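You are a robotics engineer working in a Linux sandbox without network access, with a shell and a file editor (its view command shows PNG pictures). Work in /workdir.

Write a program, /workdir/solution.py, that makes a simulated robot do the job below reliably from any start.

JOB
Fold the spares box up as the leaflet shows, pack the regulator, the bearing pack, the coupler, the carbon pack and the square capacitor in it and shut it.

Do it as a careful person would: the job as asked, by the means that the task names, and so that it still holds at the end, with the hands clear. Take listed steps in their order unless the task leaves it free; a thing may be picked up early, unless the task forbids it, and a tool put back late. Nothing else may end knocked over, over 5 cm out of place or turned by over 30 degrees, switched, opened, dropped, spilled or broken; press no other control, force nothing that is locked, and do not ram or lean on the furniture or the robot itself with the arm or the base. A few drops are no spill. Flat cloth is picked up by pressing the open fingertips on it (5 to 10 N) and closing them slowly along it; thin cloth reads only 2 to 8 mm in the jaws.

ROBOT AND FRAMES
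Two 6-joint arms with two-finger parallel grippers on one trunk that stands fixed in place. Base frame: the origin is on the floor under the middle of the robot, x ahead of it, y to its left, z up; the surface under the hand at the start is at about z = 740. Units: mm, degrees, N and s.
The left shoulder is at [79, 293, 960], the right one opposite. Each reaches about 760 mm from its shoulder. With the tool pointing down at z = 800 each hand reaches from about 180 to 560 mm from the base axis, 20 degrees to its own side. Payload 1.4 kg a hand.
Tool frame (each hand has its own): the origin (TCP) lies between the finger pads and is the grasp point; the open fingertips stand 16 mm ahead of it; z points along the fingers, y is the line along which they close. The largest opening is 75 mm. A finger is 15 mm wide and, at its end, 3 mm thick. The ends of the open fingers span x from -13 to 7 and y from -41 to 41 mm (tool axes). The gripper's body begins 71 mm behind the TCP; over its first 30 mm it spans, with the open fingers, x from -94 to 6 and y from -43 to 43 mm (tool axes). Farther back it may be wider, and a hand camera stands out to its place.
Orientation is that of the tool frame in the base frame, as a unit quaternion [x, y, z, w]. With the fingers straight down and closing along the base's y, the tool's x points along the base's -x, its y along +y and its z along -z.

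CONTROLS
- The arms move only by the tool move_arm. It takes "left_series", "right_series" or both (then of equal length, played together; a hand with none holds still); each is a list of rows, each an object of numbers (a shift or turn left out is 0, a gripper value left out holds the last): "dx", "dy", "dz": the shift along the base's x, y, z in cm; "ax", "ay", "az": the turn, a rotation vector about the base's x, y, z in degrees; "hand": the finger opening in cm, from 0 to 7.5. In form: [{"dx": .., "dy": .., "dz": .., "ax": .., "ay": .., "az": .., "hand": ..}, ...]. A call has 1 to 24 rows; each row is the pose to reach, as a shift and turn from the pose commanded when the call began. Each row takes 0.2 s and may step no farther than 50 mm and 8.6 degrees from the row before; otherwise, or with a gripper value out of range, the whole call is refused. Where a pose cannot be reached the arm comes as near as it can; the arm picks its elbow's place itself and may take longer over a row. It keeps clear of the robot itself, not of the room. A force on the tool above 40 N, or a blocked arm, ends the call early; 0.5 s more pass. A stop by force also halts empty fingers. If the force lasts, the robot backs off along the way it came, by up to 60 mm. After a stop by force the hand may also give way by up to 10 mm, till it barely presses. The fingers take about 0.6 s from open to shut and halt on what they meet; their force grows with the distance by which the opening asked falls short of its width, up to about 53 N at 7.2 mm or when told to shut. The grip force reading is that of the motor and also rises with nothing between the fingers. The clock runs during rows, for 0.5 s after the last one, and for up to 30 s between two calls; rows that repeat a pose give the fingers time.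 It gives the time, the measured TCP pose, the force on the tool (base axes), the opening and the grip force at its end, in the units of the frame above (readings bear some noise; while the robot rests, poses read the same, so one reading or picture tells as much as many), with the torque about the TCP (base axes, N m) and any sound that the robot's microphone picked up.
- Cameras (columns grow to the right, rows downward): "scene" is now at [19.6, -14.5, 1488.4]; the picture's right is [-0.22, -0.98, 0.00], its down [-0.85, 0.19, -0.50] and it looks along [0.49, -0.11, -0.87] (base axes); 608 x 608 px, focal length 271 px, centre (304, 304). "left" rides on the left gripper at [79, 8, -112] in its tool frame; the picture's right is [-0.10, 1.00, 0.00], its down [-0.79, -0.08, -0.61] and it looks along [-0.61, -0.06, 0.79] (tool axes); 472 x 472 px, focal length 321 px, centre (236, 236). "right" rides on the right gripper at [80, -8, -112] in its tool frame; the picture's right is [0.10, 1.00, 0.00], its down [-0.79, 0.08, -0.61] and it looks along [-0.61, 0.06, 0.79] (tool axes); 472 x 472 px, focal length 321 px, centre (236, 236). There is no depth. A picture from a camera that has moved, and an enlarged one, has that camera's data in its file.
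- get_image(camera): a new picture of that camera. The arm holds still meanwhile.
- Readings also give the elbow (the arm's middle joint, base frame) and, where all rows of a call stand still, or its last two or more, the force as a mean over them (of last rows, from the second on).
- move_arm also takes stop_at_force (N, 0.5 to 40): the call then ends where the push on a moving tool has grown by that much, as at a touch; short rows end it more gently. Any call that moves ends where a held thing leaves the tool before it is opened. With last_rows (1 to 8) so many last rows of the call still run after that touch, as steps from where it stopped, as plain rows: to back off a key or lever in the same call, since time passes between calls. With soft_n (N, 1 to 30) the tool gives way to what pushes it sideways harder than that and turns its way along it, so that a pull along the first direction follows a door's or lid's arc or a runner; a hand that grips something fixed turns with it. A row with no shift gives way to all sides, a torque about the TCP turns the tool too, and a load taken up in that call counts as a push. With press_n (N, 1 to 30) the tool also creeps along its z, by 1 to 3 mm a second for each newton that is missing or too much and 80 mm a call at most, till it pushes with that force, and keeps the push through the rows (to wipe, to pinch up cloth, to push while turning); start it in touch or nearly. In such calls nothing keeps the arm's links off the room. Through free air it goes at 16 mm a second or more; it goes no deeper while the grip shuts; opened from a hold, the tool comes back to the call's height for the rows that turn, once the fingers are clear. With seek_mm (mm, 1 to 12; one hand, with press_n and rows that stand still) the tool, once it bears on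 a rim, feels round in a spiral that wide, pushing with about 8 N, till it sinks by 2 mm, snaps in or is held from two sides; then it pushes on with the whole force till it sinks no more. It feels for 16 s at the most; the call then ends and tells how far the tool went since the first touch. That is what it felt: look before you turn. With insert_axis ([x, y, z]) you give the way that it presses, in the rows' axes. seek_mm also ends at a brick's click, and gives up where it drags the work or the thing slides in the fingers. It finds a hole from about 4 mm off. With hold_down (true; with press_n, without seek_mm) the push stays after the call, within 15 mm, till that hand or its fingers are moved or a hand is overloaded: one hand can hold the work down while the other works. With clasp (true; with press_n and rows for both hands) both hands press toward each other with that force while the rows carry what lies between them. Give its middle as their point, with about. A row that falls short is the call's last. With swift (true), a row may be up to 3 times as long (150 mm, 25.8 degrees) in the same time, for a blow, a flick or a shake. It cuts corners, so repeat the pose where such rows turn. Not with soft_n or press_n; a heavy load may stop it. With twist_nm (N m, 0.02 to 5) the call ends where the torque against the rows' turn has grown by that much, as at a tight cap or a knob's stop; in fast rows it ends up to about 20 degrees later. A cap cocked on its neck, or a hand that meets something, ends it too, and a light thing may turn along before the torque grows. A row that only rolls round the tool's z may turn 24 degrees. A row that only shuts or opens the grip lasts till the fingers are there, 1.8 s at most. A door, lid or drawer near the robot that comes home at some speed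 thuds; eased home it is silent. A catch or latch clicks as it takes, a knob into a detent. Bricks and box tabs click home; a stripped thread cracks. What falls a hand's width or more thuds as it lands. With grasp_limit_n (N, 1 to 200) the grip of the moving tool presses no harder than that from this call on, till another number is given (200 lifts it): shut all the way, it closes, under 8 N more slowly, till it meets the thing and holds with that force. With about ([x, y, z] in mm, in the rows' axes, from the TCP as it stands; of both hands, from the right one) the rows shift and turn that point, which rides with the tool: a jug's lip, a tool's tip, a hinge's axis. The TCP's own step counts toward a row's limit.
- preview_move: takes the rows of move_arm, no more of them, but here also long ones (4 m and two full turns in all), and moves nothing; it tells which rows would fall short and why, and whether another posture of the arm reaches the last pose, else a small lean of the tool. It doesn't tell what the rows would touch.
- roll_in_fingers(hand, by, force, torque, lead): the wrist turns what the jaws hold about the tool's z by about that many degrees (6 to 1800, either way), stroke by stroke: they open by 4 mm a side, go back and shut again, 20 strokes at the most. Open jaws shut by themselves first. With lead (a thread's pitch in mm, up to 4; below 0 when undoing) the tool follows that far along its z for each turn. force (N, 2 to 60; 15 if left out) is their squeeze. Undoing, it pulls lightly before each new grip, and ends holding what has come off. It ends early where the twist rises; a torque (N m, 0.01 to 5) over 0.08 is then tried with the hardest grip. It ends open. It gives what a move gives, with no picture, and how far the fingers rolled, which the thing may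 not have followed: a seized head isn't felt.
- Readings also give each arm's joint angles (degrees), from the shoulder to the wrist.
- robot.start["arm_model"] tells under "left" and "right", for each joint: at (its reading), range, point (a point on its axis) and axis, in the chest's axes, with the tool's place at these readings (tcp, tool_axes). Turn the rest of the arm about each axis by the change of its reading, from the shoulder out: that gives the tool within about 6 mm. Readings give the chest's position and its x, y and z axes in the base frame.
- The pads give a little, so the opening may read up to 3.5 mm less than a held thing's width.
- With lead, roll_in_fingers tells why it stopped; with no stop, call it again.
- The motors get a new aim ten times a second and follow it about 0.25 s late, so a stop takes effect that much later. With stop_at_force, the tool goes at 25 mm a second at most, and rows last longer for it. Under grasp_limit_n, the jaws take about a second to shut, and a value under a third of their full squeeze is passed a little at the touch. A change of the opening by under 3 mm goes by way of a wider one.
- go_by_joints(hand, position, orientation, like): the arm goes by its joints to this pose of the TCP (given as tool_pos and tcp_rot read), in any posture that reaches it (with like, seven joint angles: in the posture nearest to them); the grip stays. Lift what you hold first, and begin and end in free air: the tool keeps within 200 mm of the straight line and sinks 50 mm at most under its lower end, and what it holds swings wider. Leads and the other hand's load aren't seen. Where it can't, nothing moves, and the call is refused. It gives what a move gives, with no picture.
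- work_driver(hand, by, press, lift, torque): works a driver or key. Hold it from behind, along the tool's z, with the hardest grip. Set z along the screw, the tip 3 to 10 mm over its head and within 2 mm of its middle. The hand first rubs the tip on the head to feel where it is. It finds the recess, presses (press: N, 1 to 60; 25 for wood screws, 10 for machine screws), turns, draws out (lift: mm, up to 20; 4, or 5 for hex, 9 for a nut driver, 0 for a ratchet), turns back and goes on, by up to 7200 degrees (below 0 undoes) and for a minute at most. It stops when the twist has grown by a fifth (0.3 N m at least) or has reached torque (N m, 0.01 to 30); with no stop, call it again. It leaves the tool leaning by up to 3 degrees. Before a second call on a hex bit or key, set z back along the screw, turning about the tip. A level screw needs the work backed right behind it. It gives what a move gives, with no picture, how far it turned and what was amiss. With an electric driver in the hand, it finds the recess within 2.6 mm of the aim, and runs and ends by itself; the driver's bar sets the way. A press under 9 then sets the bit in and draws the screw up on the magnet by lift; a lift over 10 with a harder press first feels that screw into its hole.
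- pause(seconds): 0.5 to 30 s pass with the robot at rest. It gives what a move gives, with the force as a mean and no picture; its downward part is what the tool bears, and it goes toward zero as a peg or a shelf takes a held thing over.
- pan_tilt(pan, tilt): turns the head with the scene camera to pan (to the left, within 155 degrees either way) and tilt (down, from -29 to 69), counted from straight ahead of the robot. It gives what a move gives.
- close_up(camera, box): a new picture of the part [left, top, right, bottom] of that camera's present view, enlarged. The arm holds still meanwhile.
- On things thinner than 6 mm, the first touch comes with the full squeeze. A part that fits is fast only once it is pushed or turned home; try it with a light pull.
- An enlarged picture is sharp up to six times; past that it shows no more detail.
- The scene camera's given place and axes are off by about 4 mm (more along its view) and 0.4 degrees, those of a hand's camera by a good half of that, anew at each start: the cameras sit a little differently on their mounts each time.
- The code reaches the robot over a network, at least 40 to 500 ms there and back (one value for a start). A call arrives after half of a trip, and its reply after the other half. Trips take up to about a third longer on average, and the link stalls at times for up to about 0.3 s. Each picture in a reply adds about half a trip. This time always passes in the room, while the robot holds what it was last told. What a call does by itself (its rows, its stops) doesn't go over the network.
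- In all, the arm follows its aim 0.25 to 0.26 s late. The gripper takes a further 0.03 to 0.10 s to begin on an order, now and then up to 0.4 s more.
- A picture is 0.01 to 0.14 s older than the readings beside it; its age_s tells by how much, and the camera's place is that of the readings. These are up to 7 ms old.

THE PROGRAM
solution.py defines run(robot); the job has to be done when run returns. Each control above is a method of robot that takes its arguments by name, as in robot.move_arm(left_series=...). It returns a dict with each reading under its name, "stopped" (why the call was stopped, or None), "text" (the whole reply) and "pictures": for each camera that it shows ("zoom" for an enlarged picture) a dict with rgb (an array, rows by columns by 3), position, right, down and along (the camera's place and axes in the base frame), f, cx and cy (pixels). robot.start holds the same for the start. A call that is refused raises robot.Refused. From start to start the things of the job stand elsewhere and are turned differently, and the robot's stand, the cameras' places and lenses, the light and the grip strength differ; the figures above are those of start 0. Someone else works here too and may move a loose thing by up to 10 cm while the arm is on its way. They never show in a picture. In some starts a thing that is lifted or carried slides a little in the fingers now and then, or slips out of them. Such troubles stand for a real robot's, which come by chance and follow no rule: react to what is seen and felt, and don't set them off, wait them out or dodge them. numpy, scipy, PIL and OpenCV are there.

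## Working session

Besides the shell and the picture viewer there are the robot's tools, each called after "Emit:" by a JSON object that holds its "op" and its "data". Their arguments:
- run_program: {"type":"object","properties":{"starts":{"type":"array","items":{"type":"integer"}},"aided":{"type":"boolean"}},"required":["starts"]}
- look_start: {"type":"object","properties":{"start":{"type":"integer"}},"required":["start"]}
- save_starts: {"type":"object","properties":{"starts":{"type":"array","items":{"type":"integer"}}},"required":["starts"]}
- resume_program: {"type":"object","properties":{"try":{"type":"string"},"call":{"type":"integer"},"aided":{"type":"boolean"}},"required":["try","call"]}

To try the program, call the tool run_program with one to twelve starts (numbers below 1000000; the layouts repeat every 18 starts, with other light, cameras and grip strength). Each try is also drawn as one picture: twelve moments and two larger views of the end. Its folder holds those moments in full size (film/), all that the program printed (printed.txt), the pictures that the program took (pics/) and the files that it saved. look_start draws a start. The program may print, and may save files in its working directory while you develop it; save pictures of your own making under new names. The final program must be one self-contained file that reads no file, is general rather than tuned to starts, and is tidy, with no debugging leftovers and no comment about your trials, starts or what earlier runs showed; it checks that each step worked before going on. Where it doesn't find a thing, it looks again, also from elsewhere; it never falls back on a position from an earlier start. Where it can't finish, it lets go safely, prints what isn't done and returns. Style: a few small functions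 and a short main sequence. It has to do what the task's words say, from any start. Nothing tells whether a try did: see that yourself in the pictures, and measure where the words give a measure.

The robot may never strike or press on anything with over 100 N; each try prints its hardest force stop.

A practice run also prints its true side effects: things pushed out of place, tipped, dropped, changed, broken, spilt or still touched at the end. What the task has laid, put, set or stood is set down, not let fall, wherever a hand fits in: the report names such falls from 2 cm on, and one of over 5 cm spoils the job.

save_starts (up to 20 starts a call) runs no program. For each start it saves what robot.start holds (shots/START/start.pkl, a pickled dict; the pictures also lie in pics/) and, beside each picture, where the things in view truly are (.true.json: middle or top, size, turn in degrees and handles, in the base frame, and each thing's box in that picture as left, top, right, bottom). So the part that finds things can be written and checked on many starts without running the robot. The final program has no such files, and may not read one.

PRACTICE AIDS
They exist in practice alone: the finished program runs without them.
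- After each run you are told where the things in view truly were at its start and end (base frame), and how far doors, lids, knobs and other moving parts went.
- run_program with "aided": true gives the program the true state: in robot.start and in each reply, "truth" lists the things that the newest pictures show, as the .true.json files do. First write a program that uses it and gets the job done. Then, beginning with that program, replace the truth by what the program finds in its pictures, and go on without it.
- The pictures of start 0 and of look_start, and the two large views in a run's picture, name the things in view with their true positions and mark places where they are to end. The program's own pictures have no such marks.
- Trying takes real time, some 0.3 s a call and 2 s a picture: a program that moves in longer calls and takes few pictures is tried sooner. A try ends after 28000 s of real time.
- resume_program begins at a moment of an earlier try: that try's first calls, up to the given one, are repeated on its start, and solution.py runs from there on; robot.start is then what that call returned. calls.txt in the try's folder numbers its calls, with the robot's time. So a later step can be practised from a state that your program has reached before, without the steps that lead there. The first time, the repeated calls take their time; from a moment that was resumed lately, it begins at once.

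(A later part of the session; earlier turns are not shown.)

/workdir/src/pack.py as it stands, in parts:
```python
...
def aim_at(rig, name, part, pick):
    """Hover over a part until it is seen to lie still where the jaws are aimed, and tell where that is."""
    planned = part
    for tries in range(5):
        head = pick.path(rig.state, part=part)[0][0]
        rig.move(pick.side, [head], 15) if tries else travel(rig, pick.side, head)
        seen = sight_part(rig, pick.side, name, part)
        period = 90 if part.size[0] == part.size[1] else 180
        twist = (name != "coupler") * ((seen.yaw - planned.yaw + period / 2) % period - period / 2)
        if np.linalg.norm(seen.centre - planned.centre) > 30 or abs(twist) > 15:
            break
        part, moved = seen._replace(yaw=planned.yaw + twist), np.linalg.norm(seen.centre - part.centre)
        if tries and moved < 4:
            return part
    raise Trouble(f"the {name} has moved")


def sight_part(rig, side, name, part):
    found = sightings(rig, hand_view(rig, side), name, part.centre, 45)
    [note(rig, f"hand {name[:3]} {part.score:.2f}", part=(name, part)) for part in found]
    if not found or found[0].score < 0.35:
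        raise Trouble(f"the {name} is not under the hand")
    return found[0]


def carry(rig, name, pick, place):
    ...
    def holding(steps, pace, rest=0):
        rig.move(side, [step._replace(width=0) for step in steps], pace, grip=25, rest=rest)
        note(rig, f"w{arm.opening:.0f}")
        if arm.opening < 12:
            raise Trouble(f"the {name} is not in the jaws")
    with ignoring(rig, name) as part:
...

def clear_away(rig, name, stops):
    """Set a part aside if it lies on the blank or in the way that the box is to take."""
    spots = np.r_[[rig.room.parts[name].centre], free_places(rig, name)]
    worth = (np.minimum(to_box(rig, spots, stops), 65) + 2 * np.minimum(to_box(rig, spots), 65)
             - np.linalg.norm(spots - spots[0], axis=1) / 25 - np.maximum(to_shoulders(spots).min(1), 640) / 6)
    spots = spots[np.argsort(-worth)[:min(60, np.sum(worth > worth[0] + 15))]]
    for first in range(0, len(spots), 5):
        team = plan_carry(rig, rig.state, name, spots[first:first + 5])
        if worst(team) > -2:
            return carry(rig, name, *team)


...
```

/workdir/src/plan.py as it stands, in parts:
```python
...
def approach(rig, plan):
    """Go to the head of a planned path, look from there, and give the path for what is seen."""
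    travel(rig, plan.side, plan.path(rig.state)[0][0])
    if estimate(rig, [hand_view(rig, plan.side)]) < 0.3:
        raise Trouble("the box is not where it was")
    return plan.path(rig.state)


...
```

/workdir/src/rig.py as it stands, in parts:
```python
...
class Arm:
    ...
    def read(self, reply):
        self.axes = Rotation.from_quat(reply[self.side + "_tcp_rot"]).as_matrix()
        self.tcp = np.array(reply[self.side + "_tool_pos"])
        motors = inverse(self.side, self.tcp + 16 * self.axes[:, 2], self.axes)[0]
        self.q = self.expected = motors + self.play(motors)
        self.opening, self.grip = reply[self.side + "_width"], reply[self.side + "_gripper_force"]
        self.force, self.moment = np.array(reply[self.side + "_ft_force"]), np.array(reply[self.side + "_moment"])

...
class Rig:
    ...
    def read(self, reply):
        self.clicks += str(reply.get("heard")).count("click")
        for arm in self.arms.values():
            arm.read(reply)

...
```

Emit:
{"op": "run_program", "data": {"starts": [0,1,3,5,7,12], "aided": true}}

```text
start 0: the program ran to its end; ended at 0 s after 0 calls; force stops 0; side effects: none; picture: runs/080_start0/film.png
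truly, at the start (base frame, mm): spares box middle [326.0, -203.0, 741.0], turned 116.0 degrees; regulator middle [687.0, -154.0, 756.0], turned 138.0 degrees; spares box inside top [325.0, -204.0, 743.0], turned 116.0 degrees; bearing pack middle [620.0, 15.0, 749.0], turned 155.0 degrees; coupler middle [550.0, 172.0, 750.0], turned -149.0 degrees; carbon pack middle [649.0, 89.0, 750.0], turned 154.0 degrees; square capacitor middle [391.0, 28.0, 757.0], turned -9.0 degrees; spares box front wall middle [421.0, -156.0, 741.0], turned to -0.0 degrees (shut 90.0, open 0.0); spares box left side middle [378.0, -306.0, 741.0], turned to 0.0 degrees (shut 90.0, open 0.0); spares box wall top middle [445.0, -143.0, 741.0], turned to -0.0 degrees (shut 90.0, open 0.0); spares box left front ear middle [474.0, -258.0, 741.0], turned to -0.0 degrees (shut 90.0, open 0.0); spares box back wall middle [231.0, -250.0, 741.0], turned to -0.0 degrees (shut 90.0, open 0.0); spares box inner wall middle [469.0, -131.0, 741.0], turned to 0.0 degrees (shut 90.0, open 0.0); spares box right side middle [275.0, -99.0, 741.0], turned to 0.0 degrees (shut 90.0, open 0.0); spares box left back ear middle [283.0, -353.0, 741.0], turned to 0.0 degrees (shut 90.0, open 0.0); spares box right front ear middle [371.0, -52.0, 741.0], turned to -0.0 degrees (shut 90.0, open 0.0)
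truly, at the end (base frame, mm): spares box middle [326.0, -203.0, 741.0], turned 116.0 degrees; regulator middle [687.0, -154.0, 756.0], turned 138.0 degrees; spares box inside top [325.0, -204.0, 743.0], turned 116.0 degrees; bearing pack middle [620.0, 15.0, 749.0], turned 155.0 degrees; coupler middle [550.0, 172.0, 750.0], turned -149.0 degrees; carbon pack middle [649.0, 89.0, 750.0], turned 154.0 degrees; square capacitor middle [391.0, 28.0, 757.0], turned -9.0 degrees; spares box front wall middle [421.0, -156.0, 741.0], turned to -0.0 degrees (shut 90.0, open 0.0); spares box left side middle [378.0, -306.0, 741.0], turned to 0.0 degrees (shut 90.0, open 0.0); spares box wall top middle [445.0, -143.0, 741.0], turned to -0.0 degrees (shut 90.0, open 0.0); spares box left front ear middle [474.0, -258.0, 741.0], turned to -0.0 degrees (shut 90.0, open 0.0); spares box back wall middle [231.0, -250.0, 741.0], turned to -0.0 degrees (shut 90.0, open 0.0); spares box inner wall middle [469.0, -131.0, 741.0], turned to 0.0 degrees (shut 90.0, open 0.0); spares box right side middle [275.0, -99.0, 741.0], turned to 0.0 degrees (shut 90.0, open 0.0); spares box left back ear middle [283.0, -353.0, 741.0], turned to 0.0 degrees (shut 90.0, open 0.0); spares box right front ear middle [371.0, -52.0, 741.0], turned to -0.0 degrees (shut 90.0, open 0.0)
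truly, parts that move: spares box front wall turns from 90 (shut) to 0 (open) degrees: -0 at the start, -0 to -0 on the way, -0 at the end; spares box left side turns from 90 (shut) to 0 (open) degrees: 0 at the start, 0 to 0 on the way, 0 at the end; spares box wall top turns from 90 (shut) to 0 (open) degrees: -0 at the start, -0 to -0 on the way, -0 at the end; spares box left front ear turns from 90 (shut) to 0 (open) degrees: -0 at the start, -0 to -0 on the way, -0 at the end; spares box back wall turns from 90 (shut) to 0 (open) degrees: -0 at the start, -0 to -0 on the way, -0 at the end; spares box inner wall turns from 90 (shut) to 0 (open) degrees: 0 at the start, 0 to 0 on the way, 0 at the end; spares box right side turns from 90 (shut) to 0 (open) degrees: 0 at the start, 0 to 0 on the way, 0 at the end; spares box left back ear turns from 90 (shut) to 0 (open) degrees: 0 at the start, 0 to 0 on the way, 0 at the end
END AttributeError("'NoneType' object has no attribute 'parts'") [('survey', 963), ('_m', 1876), ('mark', 1857)] cpu 0

start 1: the program ran to its end; ended at 0 s after 0 calls; force stops 0; side effects: none; picture: runs/080_start1/film.png
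truly, at the start (base frame, mm): spares box middle [404.0, 148.0, 741.0], turned -156.0 degrees; regulator middle [249.0, 387.0, 756.0], turned 84.0 degrees; spares box inside top [404.0, 147.0, 743.0], turned -156.0 degrees; bearing pack middle [390.0, 407.0, 749.0], turned 67.0 degrees; carbon pack middle [457.0, 584.0, 750.0], turned -24.0 degrees; square capacitor middle [427.0, 492.0, 757.0], turned -147.0 degrees; spares box inner wall middle [338.0, 294.0, 741.0], turned to 0.0 degrees (shut 90.0, open 0.0); spares box wall top middle [349.0, 270.0, 741.0], turned to -0.0 degrees (shut 90.0, open 0.0); spares box right back ear middle [342.0, 5.0, 741.0], turned to 0.0 degrees (shut 90.0, open 0.0); spares box right side middle [298.0, 101.0, 741.0], turned to 0.0 degrees (shut 90.0, open 0.0); spares box front wall middle [360.0, 245.0, 741.0], turned to -0.0 degrees (shut 90.0, open 0.0); spares box left front ear middle [465.0, 293.0, 741.0], turned to -0.0 degrees (shut 90.0, open 0.0); spares box right front ear middle [254.0, 199.0, 741.0], turned to -0.0 degrees (shut 90.0, open 0.0); spares box right lid wing middle [393.0, -86.0, 741.0], turned to 0.0 degrees (shut 90.0, open 0.0); spares box back wall middle [447.0, 52.0, 741.0], turned to -0.0 degrees (shut 90.0, open 0.0); spares box lid middle [488.0, -40.0, 741.0], turned to 0.0 degrees (shut 90.0, open 0.0)
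truly, at the end (base frame, mm): spares box middle [404.0, 148.0, 741.0], turned -156.0 degrees; regulator middle [249.0, 387.0, 756.0], turned 84.0 degrees; spares box inside top [404.0, 147.0, 743.0], turned -156.0 degrees; bearing pack middle [390.0, 407.0, 749.0], turned 67.0 degrees; carbon pack middle [457.0, 584.0, 750.0], turned -24.0 degrees; square capacitor middle [427.0, 492.0, 757.0], turned -147.0 degrees; spares box inner wall middle [338.0, 294.0, 741.0], turned to 0.0 degrees (shut 90.0, open 0.0); spares box wall top middle [349.0, 270.0, 741.0], turned to -0.0 degrees (shut 90.0, open 0.0); spares box right back ear middle [342.0, 5.0, 741.0], turned to 0.0 degrees (shut 90.0, open 0.0); spares box right side middle [298.0, 101.0, 741.0], turned to 0.0 degrees (shut 90.0, open 0.0); spares box front wall middle [360.0, 245.0, 741.0], turned to -0.0 degrees (shut 90.0, open 0.0); spares box left front ear middle [465.0, 293.0, 741.0], turned to -0.0 degrees (shut 90.0, open 0.0); spares box right front ear middle [254.0, 199.0, 741.0], turned to -0.0 degrees (shut 90.0, open 0.0); spares box right lid wing middle [393.0, -86.0, 741.0], turned to 0.0 degrees (shut 90.0, open 0.0); spares box back wall middle [447.0, 52.0, 741.0], turned to -0.0 degrees (shut 90.0, open 0.0); spares box lid middle [488.0, -40.0, 741.0], turned to 0.0 degrees (shut 90.0, open 0.0)
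truly, parts that move: spares box inner wall turns from 90 (shut) to 0 (open) degrees: 0 at the start, 0 to 0 on the way, 0 at the end; spares box wall top turns from 90 (shut) to 0 (open) degrees: -0 at the start, -0 to -0 on the way, -0 at the end; spares box right back ear turns from 90 (shut) to 0 (open) degrees: 0 at the start, 0 to 0 on the way, 0 at the end; spares box right side turns from 90 (shut) to 0 (open) degrees: 0 at the start, 0 to 0 on the way, 0 at the end; spares box front wall turns from 90 (shut) to 0 (open) degrees: -0 at the start, -0 to -0 on the way, -0 at the end; spares box left front ear turns from 90 (shut) to 0 (open) degrees: -0 at the start, -0 to -0 on the way, -0 at the end; spares box right front ear turns from 90 (shut) to 0 (open) degrees: -0 at the start, -0 to -0 on the way, -0 at the end; spares box right lid wing turns from 90 (shut) to 0 (open) degrees: 0 at the start, 0 to 0 on the way, 0 at the end
END AttributeError("'NoneType' object has no attribute 'parts'") [('survey', 963), ('_m', 1876), ('mark', 1857)] cpu 0

start 3: the program ran to its end; ended at 0 s after 0 calls; force stops 0; side effects: none; picture: runs/080_start3/film.png
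truly, at the start (base frame, mm): spares box middle [325.0, -72.0, 741.0], turned 146.0 degrees; regulator middle [578.0, -85.0, 756.0], turned 69.0 degrees; spares box inside top [324.0, -74.0, 743.0], turned 146.0 degrees; bearing pack middle [466.0, 173.0, 749.0], turned 76.0 degrees; coupler middle [389.0, 74.0, 753.0], turned 165.0 degrees; carbon pack middle [714.0, -14.0, 750.0], turned -122.0 degrees; square capacitor middle [571.0, 58.0, 757.0], turned -144.0 degrees; spares box right front ear middle [290.0, 82.0, 741.0], turned to -0.0 degrees (shut 90.0, open 0.0); spares box back wall middle [265.0, -159.0, 741.0], turned to -0.0 degrees (shut 90.0, open 0.0); spares box inner wall middle [415.0, 60.0, 741.0], turned to 0.0 degrees (shut 90.0, open 0.0); spares box wall top middle [400.0, 38.0, 741.0], turned to 0.0 degrees (shut 90.0, open 0.0); spares box front wall middle [384.0, 15.0, 741.0], turned to -0.0 degrees (shut 90.0, open 0.0); spares box left back ear middle [360.0, -224.0, 741.0], turned to 0.0 degrees (shut 90.0, open 0.0); spares box right side middle [229.0, -7.0, 741.0], turned to 0.0 degrees (shut 90.0, open 0.0); spares box left side middle [420.0, -138.0, 741.0], turned to -0.0 degrees (shut 90.0, open 0.0); spares box lid middle [208.0, -242.0, 741.0], turned to 0.0 degrees (shut 90.0, open 0.0)
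truly, at the end (base frame, mm): spares box middle [325.0, -72.0, 741.0], turned 146.0 degrees; regulator middle [578.0, -85.0, 756.0], turned 69.0 degrees; spares box inside top [324.0, -74.0, 743.0], turned 146.0 degrees; bearing pack middle [466.0, 173.0, 749.0], turned 76.0 degrees; coupler middle [389.0, 74.0, 753.0], turned 165.0 degrees; carbon pack middle [714.0, -14.0, 750.0], turned -122.0 degrees; square capacitor middle [571.0, 58.0, 757.0], turned -144.0 degrees; spares box right front ear middle [290.0, 82.0, 741.0], turned to -0.0 degrees (shut 90.0, open 0.0); spares box back wall middle [265.0, -159.0, 741.0], turned to -0.0 degrees (shut 90.0, open 0.0); spares box inner wall middle [415.0, 60.0, 741.0], turned to 0.0 degrees (shut 90.0, open 0.0); spares box wall top middle [400.0, 38.0, 741.0], turned to 0.0 degrees (shut 90.0, open 0.0); spares box front wall middle [384.0, 15.0, 741.0], turned to -0.0 degrees (shut 90.0, open 0.0); spares box left back ear middle [360.0, -224.0, 741.0], turned to 0.0 degrees (shut 90.0, open 0.0); spares box right side middle [229.0, -7.0, 741.0], turned to 0.0 degrees (shut 90.0, open 0.0); spares box left side middle [420.0, -138.0, 741.0], turned to -0.0 degrees (shut 90.0, open 0.0); spares box lid middle [208.0, -242.0, 741.0], turned to 0.0 degrees (shut 90.0, open 0.0)
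truly, parts that move: spares box right front ear turns from 90 (shut) to 0 (open) degrees: -0 at the start, -0 to -0 on the way, -0 at the end; spares box back wall turns from 90 (shut) to 0 (open) degrees: -0 at the start, -0 to -0 on the way, -0 at the end; spares box inner wall turns from 90 (shut) to 0 (open) degrees: 0 at the start, 0 to 0 on the way, 0 at the end; spares box wall top turns from 90 (shut) to 0 (open) degrees: 0 at the start, 0 to 0 on the way, 0 at the end; spares box front wall turns from 90 (shut) to 0 (open) degrees: -0 at the start, -0 to -0 on the way, -0 at the end; spares box left back ear turns from 90 (shut) to 0 (open) degrees: 0 at the start, 0 to 0 on the way, 0 at the end; spares box right side turns from 90 (shut) to 0 (open) degrees: 0 at the start, 0 to 0 on the way, 0 at the end; spares box left side turns from 90 (shut) to 0 (open) degrees: -0 at the start, -0 to -0 on the way, -0 at the end
END AttributeError("'NoneType' object has no attribute 'parts'") [('survey', 963), ('_m', 1876), ('mark', 1857)] cpu 0

start 5: the program ran to its end; ended at 0 s after 0 calls; force stops 0; side effects: none; picture: runs/080_start5/film.png
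truly, at the start (base frame, mm): spares box middle [293.0, -178.0, 741.0], turned 105.0 degrees; regulator middle [404.0, 62.0, 756.0], turned 53.0 degrees; spares box inside top [291.0, -178.0, 743.0], turned 105.0 degrees; bearing pack middle [528.0, -106.0, 749.0], turned 90.0 degrees; coupler middle [483.0, 199.0, 750.0], turned -28.0 degrees; carbon pack middle [524.0, 20.0, 750.0], turned -108.0 degrees; square capacitor middle [629.0, 114.0, 757.0], turned 180.0 degrees; spares box front wall middle [395.0, -151.0, 741.0], turned to -0.0 degrees (shut 90.0, open 0.0); spares box wall top middle [422.0, -144.0, 741.0], turned to -0.0 degrees (shut 90.0, open 0.0); spares box inner wall middle [448.0, -137.0, 741.0], turned to 0.0 degrees (shut 90.0, open 0.0); spares box right front ear middle [368.0, -39.0, 741.0], turned to -0.0 degrees (shut 90.0, open 0.0); spares box left front ear middle [426.0, -263.0, 741.0], turned to -0.0 degrees (shut 90.0, open 0.0); spares box right side middle [264.0, -66.0, 741.0], turned to 0.0 degrees (shut 90.0, open 0.0); spares box left side middle [322.0, -290.0, 741.0], turned to 0.0 degrees (shut 90.0, open 0.0); spares box back wall middle [191.0, -205.0, 741.0], turned to -0.0 degrees (shut 90.0, open 0.0); spares box left back ear middle [220.0, -316.0, 741.0], turned to 0.0 degrees (shut 90.0, open 0.0)
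truly, at the end (base frame, mm): spares box middle [293.0, -178.0, 741.0], turned 105.0 degrees; regulator middle [404.0, 62.0, 756.0], turned 53.0 degrees; spares box inside top [291.0, -178.0, 743.0], turned 105.0 degrees; bearing pack middle [528.0, -106.0, 749.0], turned 90.0 degrees; coupler middle [483.0, 199.0, 750.0], turned -28.0 degrees; carbon pack middle [524.0, 20.0, 750.0], turned -108.0 degrees; square capacitor middle [629.0, 114.0, 757.0], turned 180.0 degrees; spares box front wall middle [395.0, -151.0, 741.0], turned to -0.0 degrees (shut 90.0, open 0.0); spares box wall top middle [422.0, -144.0, 741.0], turned to -0.0 degrees (shut 90.0, open 0.0); spares box inner wall middle [448.0, -137.0, 741.0], turned to 0.0 degrees (shut 90.0, open 0.0); spares box right front ear middle [368.0, -39.0, 741.0], turned to -0.0 degrees (shut 90.0, open 0.0); spares box left front ear middle [426.0, -263.0, 741.0], turned to -0.0 degrees (shut 90.0, open 0.0); spares box right side middle [264.0, -66.0, 741.0], turned to 0.0 degrees (shut 90.0, open 0.0); spares box left side middle [322.0, -290.0, 741.0], turned to 0.0 degrees (shut 90.0, open 0.0); spares box back wall middle [191.0, -205.0, 741.0], turned to -0.0 degrees (shut 90.0, open 0.0); spares box left back ear middle [220.0, -316.0, 741.0], turned to 0.0 degrees (shut 90.0, open 0.0)
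truly, parts that move: spares box front wall turns from 90 (shut) to 0 (open) degrees: -0 at the start, -0 to -0 on the way, -0 at the end; spares box wall top turns from 90 (shut) to 0 (open) degrees: -0 at the start, -0 to -0 on the way, -0 at the end; spares box inner wall turns from 90 (shut) to 0 (open) degrees: 0 at the start, 0 to 0 on the way, 0 at the end; spares box right front ear turns from 90 (shut) to 0 (open) degrees: -0 at the start, -0 to -0 on the way, -0 at the end; spares box left front ear turns from 90 (shut) to 0 (open) degrees: -0 at the start, -0 to -0 on the way, -0 at the end; spares box right side turns from 90 (shut) to 0 (open) degrees: 0 at the start, 0 to 0 on the way, 0 at the end; spares box left side turns from 90 (shut) to 0 (open) degrees: 0 at the start, 0 to 0 on the way, 0 at the end; spares box back wall turns from 90 (shut) to 0 (open) degrees: -0 at the start, -0 to -0 on the way, -0 at the end
END AttributeError("'NoneType' object has no attribute 'parts'") [('survey', 963), ('_m', 1876), ('mark', 1857)] cpu 1

start 7: the program ran to its end; ended at 0 s after 0 calls; force stops 0; side effects: none; picture: runs/080_start7/film.png
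truly, at the start (base frame, mm): spares box middle [286.0, -194.0, 741.0], turned 116.0 degrees; regulator middle [587.0, -215.0, 756.0], turned 161.0 degrees; spares box inside top [285.0, -195.0, 743.0], turned 116.0 degrees; bearing pack middle [478.0, 105.0, 749.0], turned -82.0 degrees; coupler middle [533.0, 18.0, 750.0], turned -125.0 degrees; carbon pack middle [401.0, 28.0, 750.0], turned 179.0 degrees; square capacitor middle [338.0, 58.0, 757.0], turned 3.0 degrees; spares box front wall middle [381.0, -147.0, 741.0], turned to -0.0 degrees (shut 90.0, open 0.0); spares box wall top middle [406.0, -135.0, 741.0], turned to -0.0 degrees (shut 90.0, open 0.0); spares box left side middle [337.0, -298.0, 741.0], turned to 0.0 degrees (shut 90.0, open 0.0); spares box left front ear middle [433.0, -250.0, 741.0], turned to -0.0 degrees (shut 90.0, open 0.0); spares box inner wall middle [430.0, -123.0, 741.0], turned to 0.0 degrees (shut 90.0, open 0.0); spares box right front ear middle [332.0, -43.0, 741.0], turned to -0.0 degrees (shut 90.0, open 0.0); spares box right side middle [235.0, -90.0, 741.0], turned to 0.0 degrees (shut 90.0, open 0.0); spares box back wall middle [191.0, -240.0, 741.0], turned to -0.0 degrees (shut 90.0, open 0.0); spares box left back ear middle [242.0, -344.0, 741.0], turned to 0.0 degrees (shut 90.0, open 0.0)
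truly, at the end (base frame, mm): spares box middle [286.0, -194.0, 741.0], turned 116.0 degrees; regulator middle [587.0, -215.0, 756.0], turned 161.0 degrees; spares box inside top [285.0, -195.0, 743.0], turned 116.0 degrees; bearing pack middle [478.0, 105.0, 749.0], turned -82.0 degrees; coupler middle [533.0, 18.0, 750.0], turned -125.0 degrees; carbon pack middle [401.0, 28.0, 750.0], turned 179.0 degrees; square capacitor middle [338.0, 58.0, 757.0], turned 3.0 degrees; spares box front wall middle [381.0, -147.0, 741.0], turned to -0.0 degrees (shut 90.0, open 0.0); spares box wall top middle [406.0, -135.0, 741.0], turned to -0.0 degrees (shut 90.0, open 0.0); spares box left side middle [337.0, -298.0, 741.0], turned to 0.0 degrees (shut 90.0, open 0.0); spares box left front ear middle [433.0, -250.0, 741.0], turned to -0.0 degrees (shut 90.0, open 0.0); spares box inner wall middle [430.0, -123.0, 741.0], turned to 0.0 degrees (shut 90.0, open 0.0); spares box right front ear middle [332.0, -43.0, 741.0], turned to -0.0 degrees (shut 90.0, open 0.0); spares box right side middle [235.0, -90.0, 741.0], turned to 0.0 degrees (shut 90.0, open 0.0); spares box back wall middle [191.0, -240.0, 741.0], turned to -0.0 degrees (shut 90.0, open 0.0); spares box left back ear middle [242.0, -344.0, 741.0], turned to 0.0 degrees (shut 90.0, open 0.0)
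truly, parts that move: spares box front wall turns from 90 (shut) to 0 (open) degrees: -0 at the start, -0 to -0 on the way, -0 at the end; spares box wall top turns from 90 (shut) to 0 (open) degrees: -0 at the start, -0 to -0 on the way, -0 at the end; spares box left side turns from 90 (shut) to 0 (open) degrees: 0 at the start, 0 to 0 on the way, 0 at the end; spares box left front ear turns from 90 (shut) to 0 (open) degrees: -0 at the start, -0 to -0 on the way, -0 at the end; spares box inner wall turns from 90 (shut) to 0 (open) degrees: 0 at the start, 0 to 0 on the way, 0 at the end; spares box right front ear turns from 90 (shut) to 0 (open) degrees: -0 at the start, -0 to -0 on the way, -0 at the end; spares box right side turns from 90 (shut) to 0 (open) degrees: 0 at the start, 0 to 0 on the way, 0 at the end; spares box back wall turns from 90 (shut) to 0 (open) degrees: -0 at the start, -0 to -0 on the way, -0 at the end
END AttributeError("'NoneType' object has no attribute 'parts'") [('survey', 963), ('_m', 1876), ('mark', 1857)] cpu 0

start 12: the program ran to its end; ended at 0 s after 0 calls; force stops 0; side effects: none; picture: runs/080_start12/film.png
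truly, at the start (base frame, mm): spares box middle [421.0, -156.0, 741.0], turned 153.0 degrees; regulator middle [669.0, -109.0, 756.0], turned -48.0 degrees; spares box inside top [420.0, -157.0, 743.0], turned 153.0 degrees; bearing pack middle [592.0, 174.0, 749.0], turned 11.0 degrees; coupler middle [712.0, -67.0, 750.0], turned 134.0 degrees; carbon pack middle [556.0, 54.0, 750.0], turned 9.0 degrees; square capacitor middle [629.0, 18.0, 757.0], turned -178.0 degrees; spares box back wall middle [373.0, -250.0, 741.0], turned to -0.0 degrees (shut 90.0, open 0.0); spares box left back ear middle [476.0, -302.0, 741.0], turned to 0.0 degrees (shut 90.0, open 0.0); spares box lid middle [327.0, -339.0, 741.0], turned to 0.0 degrees (shut 90.0, open 0.0); spares box right back ear middle [270.0, -197.0, 741.0], turned to 0.0 degrees (shut 90.0, open 0.0); spares box left side middle [524.0, -209.0, 741.0], turned to 0.0 degrees (shut 90.0, open 0.0); spares box right side middle [318.0, -103.0, 741.0], turned to 0.0 degrees (shut 90.0, open 0.0); spares box left lid wing middle [419.0, -390.0, 741.0], turned to 0.0 degrees (shut 90.0, open 0.0); spares box right lid wing middle [232.0, -294.0, 741.0], turned to 0.0 degrees (shut 90.0, open 0.0); spares box front wall middle [469.0, -62.0, 741.0], turned to -0.0 degrees (shut 90.0, open 0.0)
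truly, at the end (base frame, mm): spares box middle [421.0, -156.0, 741.0], turned 153.0 degrees; regulator middle [669.0, -109.0, 756.0], turned -48.0 degrees; spares box inside top [420.0, -157.0, 743.0], turned 153.0 degrees; bearing pack middle [592.0, 174.0, 749.0], turned 11.0 degrees; coupler middle [712.0, -67.0, 750.0], turned 134.0 degrees; carbon pack middle [556.0, 54.0, 750.0], turned 9.0 degrees; square capacitor middle [629.0, 18.0, 757.0], turned -178.0 degrees; spares box back wall middle [373.0, -250.0, 741.0], turned to -0.0 degrees (shut 90.0, open 0.0); spares box left back ear middle [476.0, -302.0, 741.0], turned to 0.0 degrees (shut 90.0, open 0.0); spares box lid middle [327.0, -339.0, 741.0], turned to 0.0 degrees (shut 90.0, open 0.0); spares box right back ear middle [270.0, -197.0, 741.0], turned to 0.0 degrees (shut 90.0, open 0.0); spares box left side middle [524.0, -209.0, 741.0], turned to 0.0 degrees (shut 90.0, open 0.0); spares box right side middle [318.0, -103.0, 741.0], turned to 0.0 degrees (shut 90.0, open 0.0); spares box left lid wing middle [419.0, -390.0, 741.0], turned to 0.0 degrees (shut 90.0, open 0.0); spares box right lid wing middle [232.0, -294.0, 741.0], turned to 0.0 degrees (shut 90.0, open 0.0); spares box front wall middle [469.0, -62.0, 741.0], turned to -0.0 degrees (shut 90.0, open 0.0)
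truly, parts that move: spares box back wall turns from 90 (shut) to 0 (open) degrees: -0 at the start, -0 to -0 on the way, -0 at the end; spares box left back ear turns from 90 (shut) to 0 (open) degrees: 0 at the start, 0 to 0 on the way, 0 at the end; spares box lid turns from 90 (shut) to 0 (open) degrees: 0 at the start, 0 to 0 on the way, 0 at the end; spares box right back ear turns from 90 (shut) to 0 (open) degrees: 0 at the start, 0 to 0 on the way, 0 at the end; spares box left side turns from 90 (shut) to 0 (open) degrees: 0 at the start, 0 to 0 on the way, 0 at the end; spares box right side turns from 90 (shut) to 0 (open) degrees: 0 at the start, 0 to 0 on the way, 0 at the end; spares box left lid wing turns from 90 (shut) to 0 (open) degrees: 0 at the start, 0 to 0 on the way, 0 at the end; spares box right lid wing turns from 90 (shut) to 0 (open) degrees: 0 at the start, 0 to 0 on the way, 0 at the end
END AttributeError("'NoneType' object has no attribute 'parts'") [('survey', 963), ('_m', 1876), ('mark', 1857)] cpu 1
```

```bash
cd /workdir; cat > tools/sum.py <<'E'
# sum.py RUN : one short entry per op
import sys,glob,re
for f in sorted(glob.glob(f'/workdir/runs/{sys.argv[1]}*/dbg.txt')):
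    ops=re.sub(r'\s+',' ',open(f).read()).split('== '); out=[]; T={}; last=''
    for op in ops[1:]:
        m=re.match(r'\[(\d+)\] (\w+) ((?:[a-z]+ ?)*?)(?= ?(plan|\[|<|$|the |END|[a-z ]+:))',op)
        if not m: out.append('?'+op[:40]); continue
        sh=''.join(w[0] for w in m[3].split()[:3]); T.update(re.findall(r' ([a-z]+)=(-?\d+)',' '.join(re.findall(r'box \[[^\]]*\]((?: tilt\d+)?(?: [a-z]+=-?\d+)*)',op))))
        if m[2]=='clear_away' and 'plan' not in op: continue
        ex='>'*(op.count('RESULT')-(m[2] not in('pack','clear_away')))+''.join(c for k,c in(('passed its limit','F'),("robot's body",'B'),('short by','R'),('has moved','M'),('not in the jaws','J'),('not under','U'),('not where','W'),('no room','N'),('blocked','K')) if k in op)+('~' if '<' in op else '')+'c'*op.count('click')
        key=m[2][:5].strip('_')+':'+sh; out.append(('' if key==last else f' {m[1]}{key} ')+T.get(sh,'')*(m[2] not in('pack','clear_away'))+ex+','); last=key
    print('##',f.split('/')[-2],''.join(out),*re.findall(r'END.{0,150}',ops[-1]))
E
python3 tools/sum.py 080
```

```text
## 080_start0  END AttributeError("'NoneType' object has no attribute 'parts'") [('survey', 963), ('_m', 1876), ('mark', 1857)] 
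## 080_start1  END AttributeError("'NoneType' object has no attribute 'parts'") [('survey', 963), ('_m', 1876), ('mark', 1857)] 
## 080_start12  END AttributeError("'NoneType' object has no attribute 'parts'") [('survey', 963), ('_m', 1876), ('mark', 1857)] 
## 080_start3  END AttributeError("'NoneType' object has no attribute 'parts'") [('survey', 963), ('_m', 1876), ('mark', 1857)] 
## 080_start5  END AttributeError("'NoneType' object has no attribute 'parts'") [('survey', 963), ('_m', 1876), ('mark', 1857)] 
## 080_start7  END AttributeError("'NoneType' object has no attribute 'parts'") [('survey', 963), ('_m', 1876), ('mark', 1857)] 
```

```bash
cd /workdir && cat b.sh && wc src/*.py && cat src/dev.py src/e.py && cat tools/sum.py && cat tools/r.sh
```

```text
cd /workdir; cat src/k.py src/box.py src/rig.py src/see.py src/plan.py src/survey.py src/fold.py src/push.py src/swing.py src/lid.py src/pack.py src/main.py src/dev.py src/e.py > solution.py; python3 tools/chk.py
  103   771  5010 src/box.py
   72   397  5495 src/dev.py
   13    50   557 src/e.py
  195  1346  9431 src/fold.py
   83   443  3092 src/k.py
   93   617  4805 src/lid.py
  100   343  3073 src/main.py
  153   942  7690 src/pack.py
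  177  1012  7954 src/plan.py
   88   553  4073 src/push.py
  180   972  8432 src/rig.py
  224  1694 12757 src/see.py
  222  1517 11997 src/survey.py
  207  1267  9454 src/swing.py
 1910 11924 93820 total


# ---- development only
import pickle, json, copy, time as _t
np.set_printoptions(precision=1, suppress=True, linewidth=200)
class Spy:
    def __init__(s, robot, n=0): s.r=robot; s.n=n; s.start=robot.start; s.Refused=robot.Refused; s.T={}; s.log=open('log.jsonl','w'); s.marks=open('marks.pkl','wb'); s.note(robot.start)
    def note(s, r):
        s.fresh={t['name']:t for t in r.get('truth',[])}; s.T.update(s.fresh); s.last=r
    def __getattr__(s, name):
        def f(**k):
            s.n+=1; r=getattr(s.r,name)(**k)
            if name!='preview_move':
                s.note(r); [print('  SOUND',s.n,k,v) for k,v in r.items() if 'sound' in k or 'hear' in k]; d={a:v for a,v in r.items() if a!='pictures'}; d.update(n=s.n,call=name)
                if 'rig' in s.__dict__: d['arms']={h:{a:getattr(x,a) for a in('goal','load','told','way','friction')} for h,x in s.rig.arms.items()}; d['state']=s.rig.state
                s.log.write(json.dumps(d,default=lambda a:a.tolist())+'\n'); s.log.flush()
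            return r
        return f
def short(n): return ''.join(w[0] for w in n.split())
def true_state(rig):
    T=rig.robot.T; s=rig.state.copy()
    if 'spares box' in T: b=T['spares box']; s[:3]=*b['centre'][:2],s[2]+(b['yaw']-s[2]+180)%360-180
    for n,i in ANGLE.items():
        if 'spares box '+n in T: s[i]=T['spares box '+n]['now']
    return s
SEEN={}
def tell(rig,tag='',side=None):
    T=rig.robot.T; b=T.get('spares box',{}); x=''
    if side: a=rig.arms[side]; B=rot(Z,-rig.state[2]); I=lambda v:np.round(v).astype(int); x=f"w{a.opening:.0f} g{a.grip:.0f} F{I(-B@a.force)} at{I(B@(rig.tool(side).tip-[*rig.state[:2],TABLE]))} dp{I(B@(forward(side,a.q)[0]-forward(side,a.goal)[0]))}"
    print(f"[{rig.robot.n}] {tag} {x} box {[int(v) for v in b.get('centre',[])[:2]+[b.get('yaw',0)]]}{' tilt%d'%b['tilt'] if b.get('tilt') else ''} "+' '.join(f"{short(n[11:])}={t['now']:.0f}" for n,t in sorted(T.items()) if abs(t.get('now',0)-SEEN.get(n,0))>.9)); SEEN.update({n:t['now'] for n,t in T.items() if abs(t.get('now',0)-SEEN.get(n,0))>.9})
def mark(rig):
    d={k:v for k,v in rig.__dict__.items() if k not in('robot','arms','overview','room')}; d['parts']={k:tuple(v) for k,v in rig.room.parts.items()} if hasattr(rig,'room') else {}
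    pickle.dump((rig.robot.n,d,{h:a.__dict__ for h,a in rig.arms.items()},None),rig.robot.marks); rig.robot.marks.flush()
def begin(robot,saved=None):
    rig=Rig.__new__(Rig)
    if saved:
        import glob
        f=open(glob.glob('/workdir/runs/%s*/marks.pkl'%saved[0])[0],'rb'); M={}
        try:
            while 1: m=pickle.load(f); M[m[0]]=m[1:]
        except EOFError: pass
        d,arms,ov=M[saved[1]]; rig.__dict__.update(d); rig.robot=Spy(robot,saved[1]); rig.arms={}
        for h in arms: rig.arms[h]=Arm.__new__(Arm); rig.arms[h].__dict__.update(arms[h]); rig.arms[h].friction=FRICTION.copy() if rig.arms[h].friction.ndim==1 else rig.arms[h].friction; rig.arms[h].grip=0
        rig.overview=View.__new__(View); rig.room=Room.__new__(Room); rig.overview.__dict__,rig.room.__dict__=pickle.load(open(glob.glob('/workdir/runs/%s*/room.pkl'%saved[0])[0],'rb')); rig.room.parts={k:Part(*v) for k,v in d['parts'].items()}; keep(rig)
    else:
        rig.__init__(Spy(robot)); rig.overview=View(rig,'scene',robot.start['pictures']['scene'])
    rig.robot.rig=rig
    return rig
_move=Rig.move
def _m(s,*a,**k):
    mark(s); r=_move(s,*a,**k); mark(s); return r
Rig.move=_m
def show(*ps): print('  plan',' | '.join(f"{p.side[0]}{p.score:.0f} "+' '.join(f'{k[:2]}={v:.0f}' for k,v in p.path.keywords.items() if isinstance(v,(float,int))) for p in ps if p.path))
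def stage(rig,way,name): way=getattr(way,'func',way); mark(rig); rig.way=way.__name__; rig.name=name; print(f'\n== [{rig.robot.n}] {way.__name__} {name}',end=' ',flush=True)
def judge(rig,share):
    if OFFLINE: return
    T=true_state(rig); d=rig.state-T; rig.offs=getattr(rig,'offs',[])+[d[:3]]; dp=d[:3]-np.median(rig.offs[-9:],0)
    bad=' '.join(f"{short(n)}{T[i]:.0f}>{rig.state[i]:.0f}" for n,i in ANGLE.items() if abs(d[i])>(12 if 'ear' in n else 6))
    if bad or share<.5 or np.abs(dp).max()>4: print(f"<{rig.robot.n} k{share:.1f} {bad}{dp.round().astype(int) if np.abs(dp).max()>4 else ''}>",end=' ')
def now(rig,name): return round(rig.robot.fresh.get('spares box '+name,{}).get('now',-1))
def keep(rig): pickle.dump((rig.overview.__dict__,dict(rig.room.__dict__,parts={})),open('room.pkl','wb')); mark(rig)
def note(rig,text,part=None):
    t=rig.robot.fresh.get(part[0]) if part and part[1] else None
    print(text,np.r_[(part[1].centre-t['centre'])[:2],(part[1].yaw-t['yaw']+45)%90-45].round().astype(int) if t else '',end='; ')
_vi=View.__init__
def _v(s,rig,camera,picture):
    _vi(s,rig,camera,picture); r=rig.robot
    if isinstance(r,Spy) and hasattr(rig,'state') and r.n and not OFFLINE:
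        if 'views' not in r.__dict__: r.views=open('views.pkl','wb')
        pickle.dump(dict(n=r.n,camera=camera,pic=dict(picture,rgb=cv2.imencode('.png',np.asarray(picture['rgb']))[1]),arms={h:(a.q,a.opening) for h,a in rig.arms.items()},
                         state=rig.state,spread=rig.spread,truth=r.fresh,way=getattr(rig,'way',''),name=getattr(rig,'name',''),tag='review' if any(f.function=='review' for f in __import__('inspect').stack(0)) else '',shift={h:a.camera_shift for h,a in rig.arms.items()},parts={k:tuple(v) for k,v in rig.room.parts.items()} if hasattr(rig,'room') else {}),r.views); r.views.flush()
View.__init__=_v; OFFLINE=False
def run(robot):
    import traceback, contextlib
    saved=SAVED if robot.start.get('clock',9)>1 else None
    rig=begin(robot,saved); msg='DONE'
    with open('dbg.txt','w',buffering=1) as f, contextlib.redirect_stdout(f):
      try:
        if not saved: survey(rig); keep(rig)
        for g in STAGES[saved[2] if saved else 0:LAST]: g(rig)
      except Exception as e: msg='END %r %s'%(e,[(f.name,f.lineno) for f in traceback.extract_tb(e.__traceback__)][-3:]); print(msg)
    print(msg,'cpu %.0f'%_t.process_time())
GRIP=lambda s:17
SAVED=None; LAST=9

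# sum.py RUN : one short entry per op
import sys,glob,re
for f in sorted(glob.glob(f'/workdir/runs/{sys.argv[1]}*/dbg.txt')):
    ops=re.sub(r'\s+',' ',open(f).read()).split('== '); out=[]; T={}; last=''
    for op in ops[1:]:
        m=re.match(r'\[(\d+)\] (\w+) ((?:[a-z]+ ?)*?)(?= ?(plan|\[|<|$|the |END|[a-z ]+:))',op)
        if not m: out.append('?'+op[:40]); continue
        sh=''.join(w[0] for w in m[3].split()[:3]); T.update(re.findall(r' ([a-z]+)=(-?\d+)',' '.join(re.findall(r'box \[[^\]]*\]((?: tilt\d+)?(?: [a-z]+=-?\d+)*)',op))))
        if m[2]=='clear_away' and 'plan' not in op: continue
        ex='>'*(op.count('RESULT')-(m[2] not in('pack','clear_away')))+''.join(c for k,c in(('passed its limit','F'),("robot's body",'B'),('short by','R'),('has moved','M'),('not in the jaws','J'),('not under','U'),('not where','W'),('no room','N'),('blocked','K')) if k in op)+('~' if '<' in op else '')+'c'*op.count('click')
        key=m[2][:5].strip('_')+':'+sh; out.append(('' if key==last else f' {m[1]}{key} ')+T.get(sh,'')*(m[2] not in('pack','clear_away'))+ex+','); last=key
    print('##',f.split('/')[-2],''.join(out),*re.findall(r'END.{0,150}',ops[-1]))
# r.sh RUN CALL STAGE LAST [extra python] : set up a resume
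d=$(ls -d /workdir/runs/$1* | head -1); c=$(python3 - <<E
import json
c=None
for l in open('$d/log.jsonl'):
    d=json.loads(l)
    if d['n']<=$2 and d.get('clock'): c=d['clock']
print(c)
E
)
sed -i '/^SAVED/,$d' /workdir/src/e.py; echo "SAVED=('$(basename $d)',$2,$3); LAST=$4" >> /workdir/src/e.py; echo "$5" >> /workdir/src/e.py; sh /workdir/b.sh; grep "^ *$2\b" $d/calls.txt | cut -c1-80; echo clock $c
```

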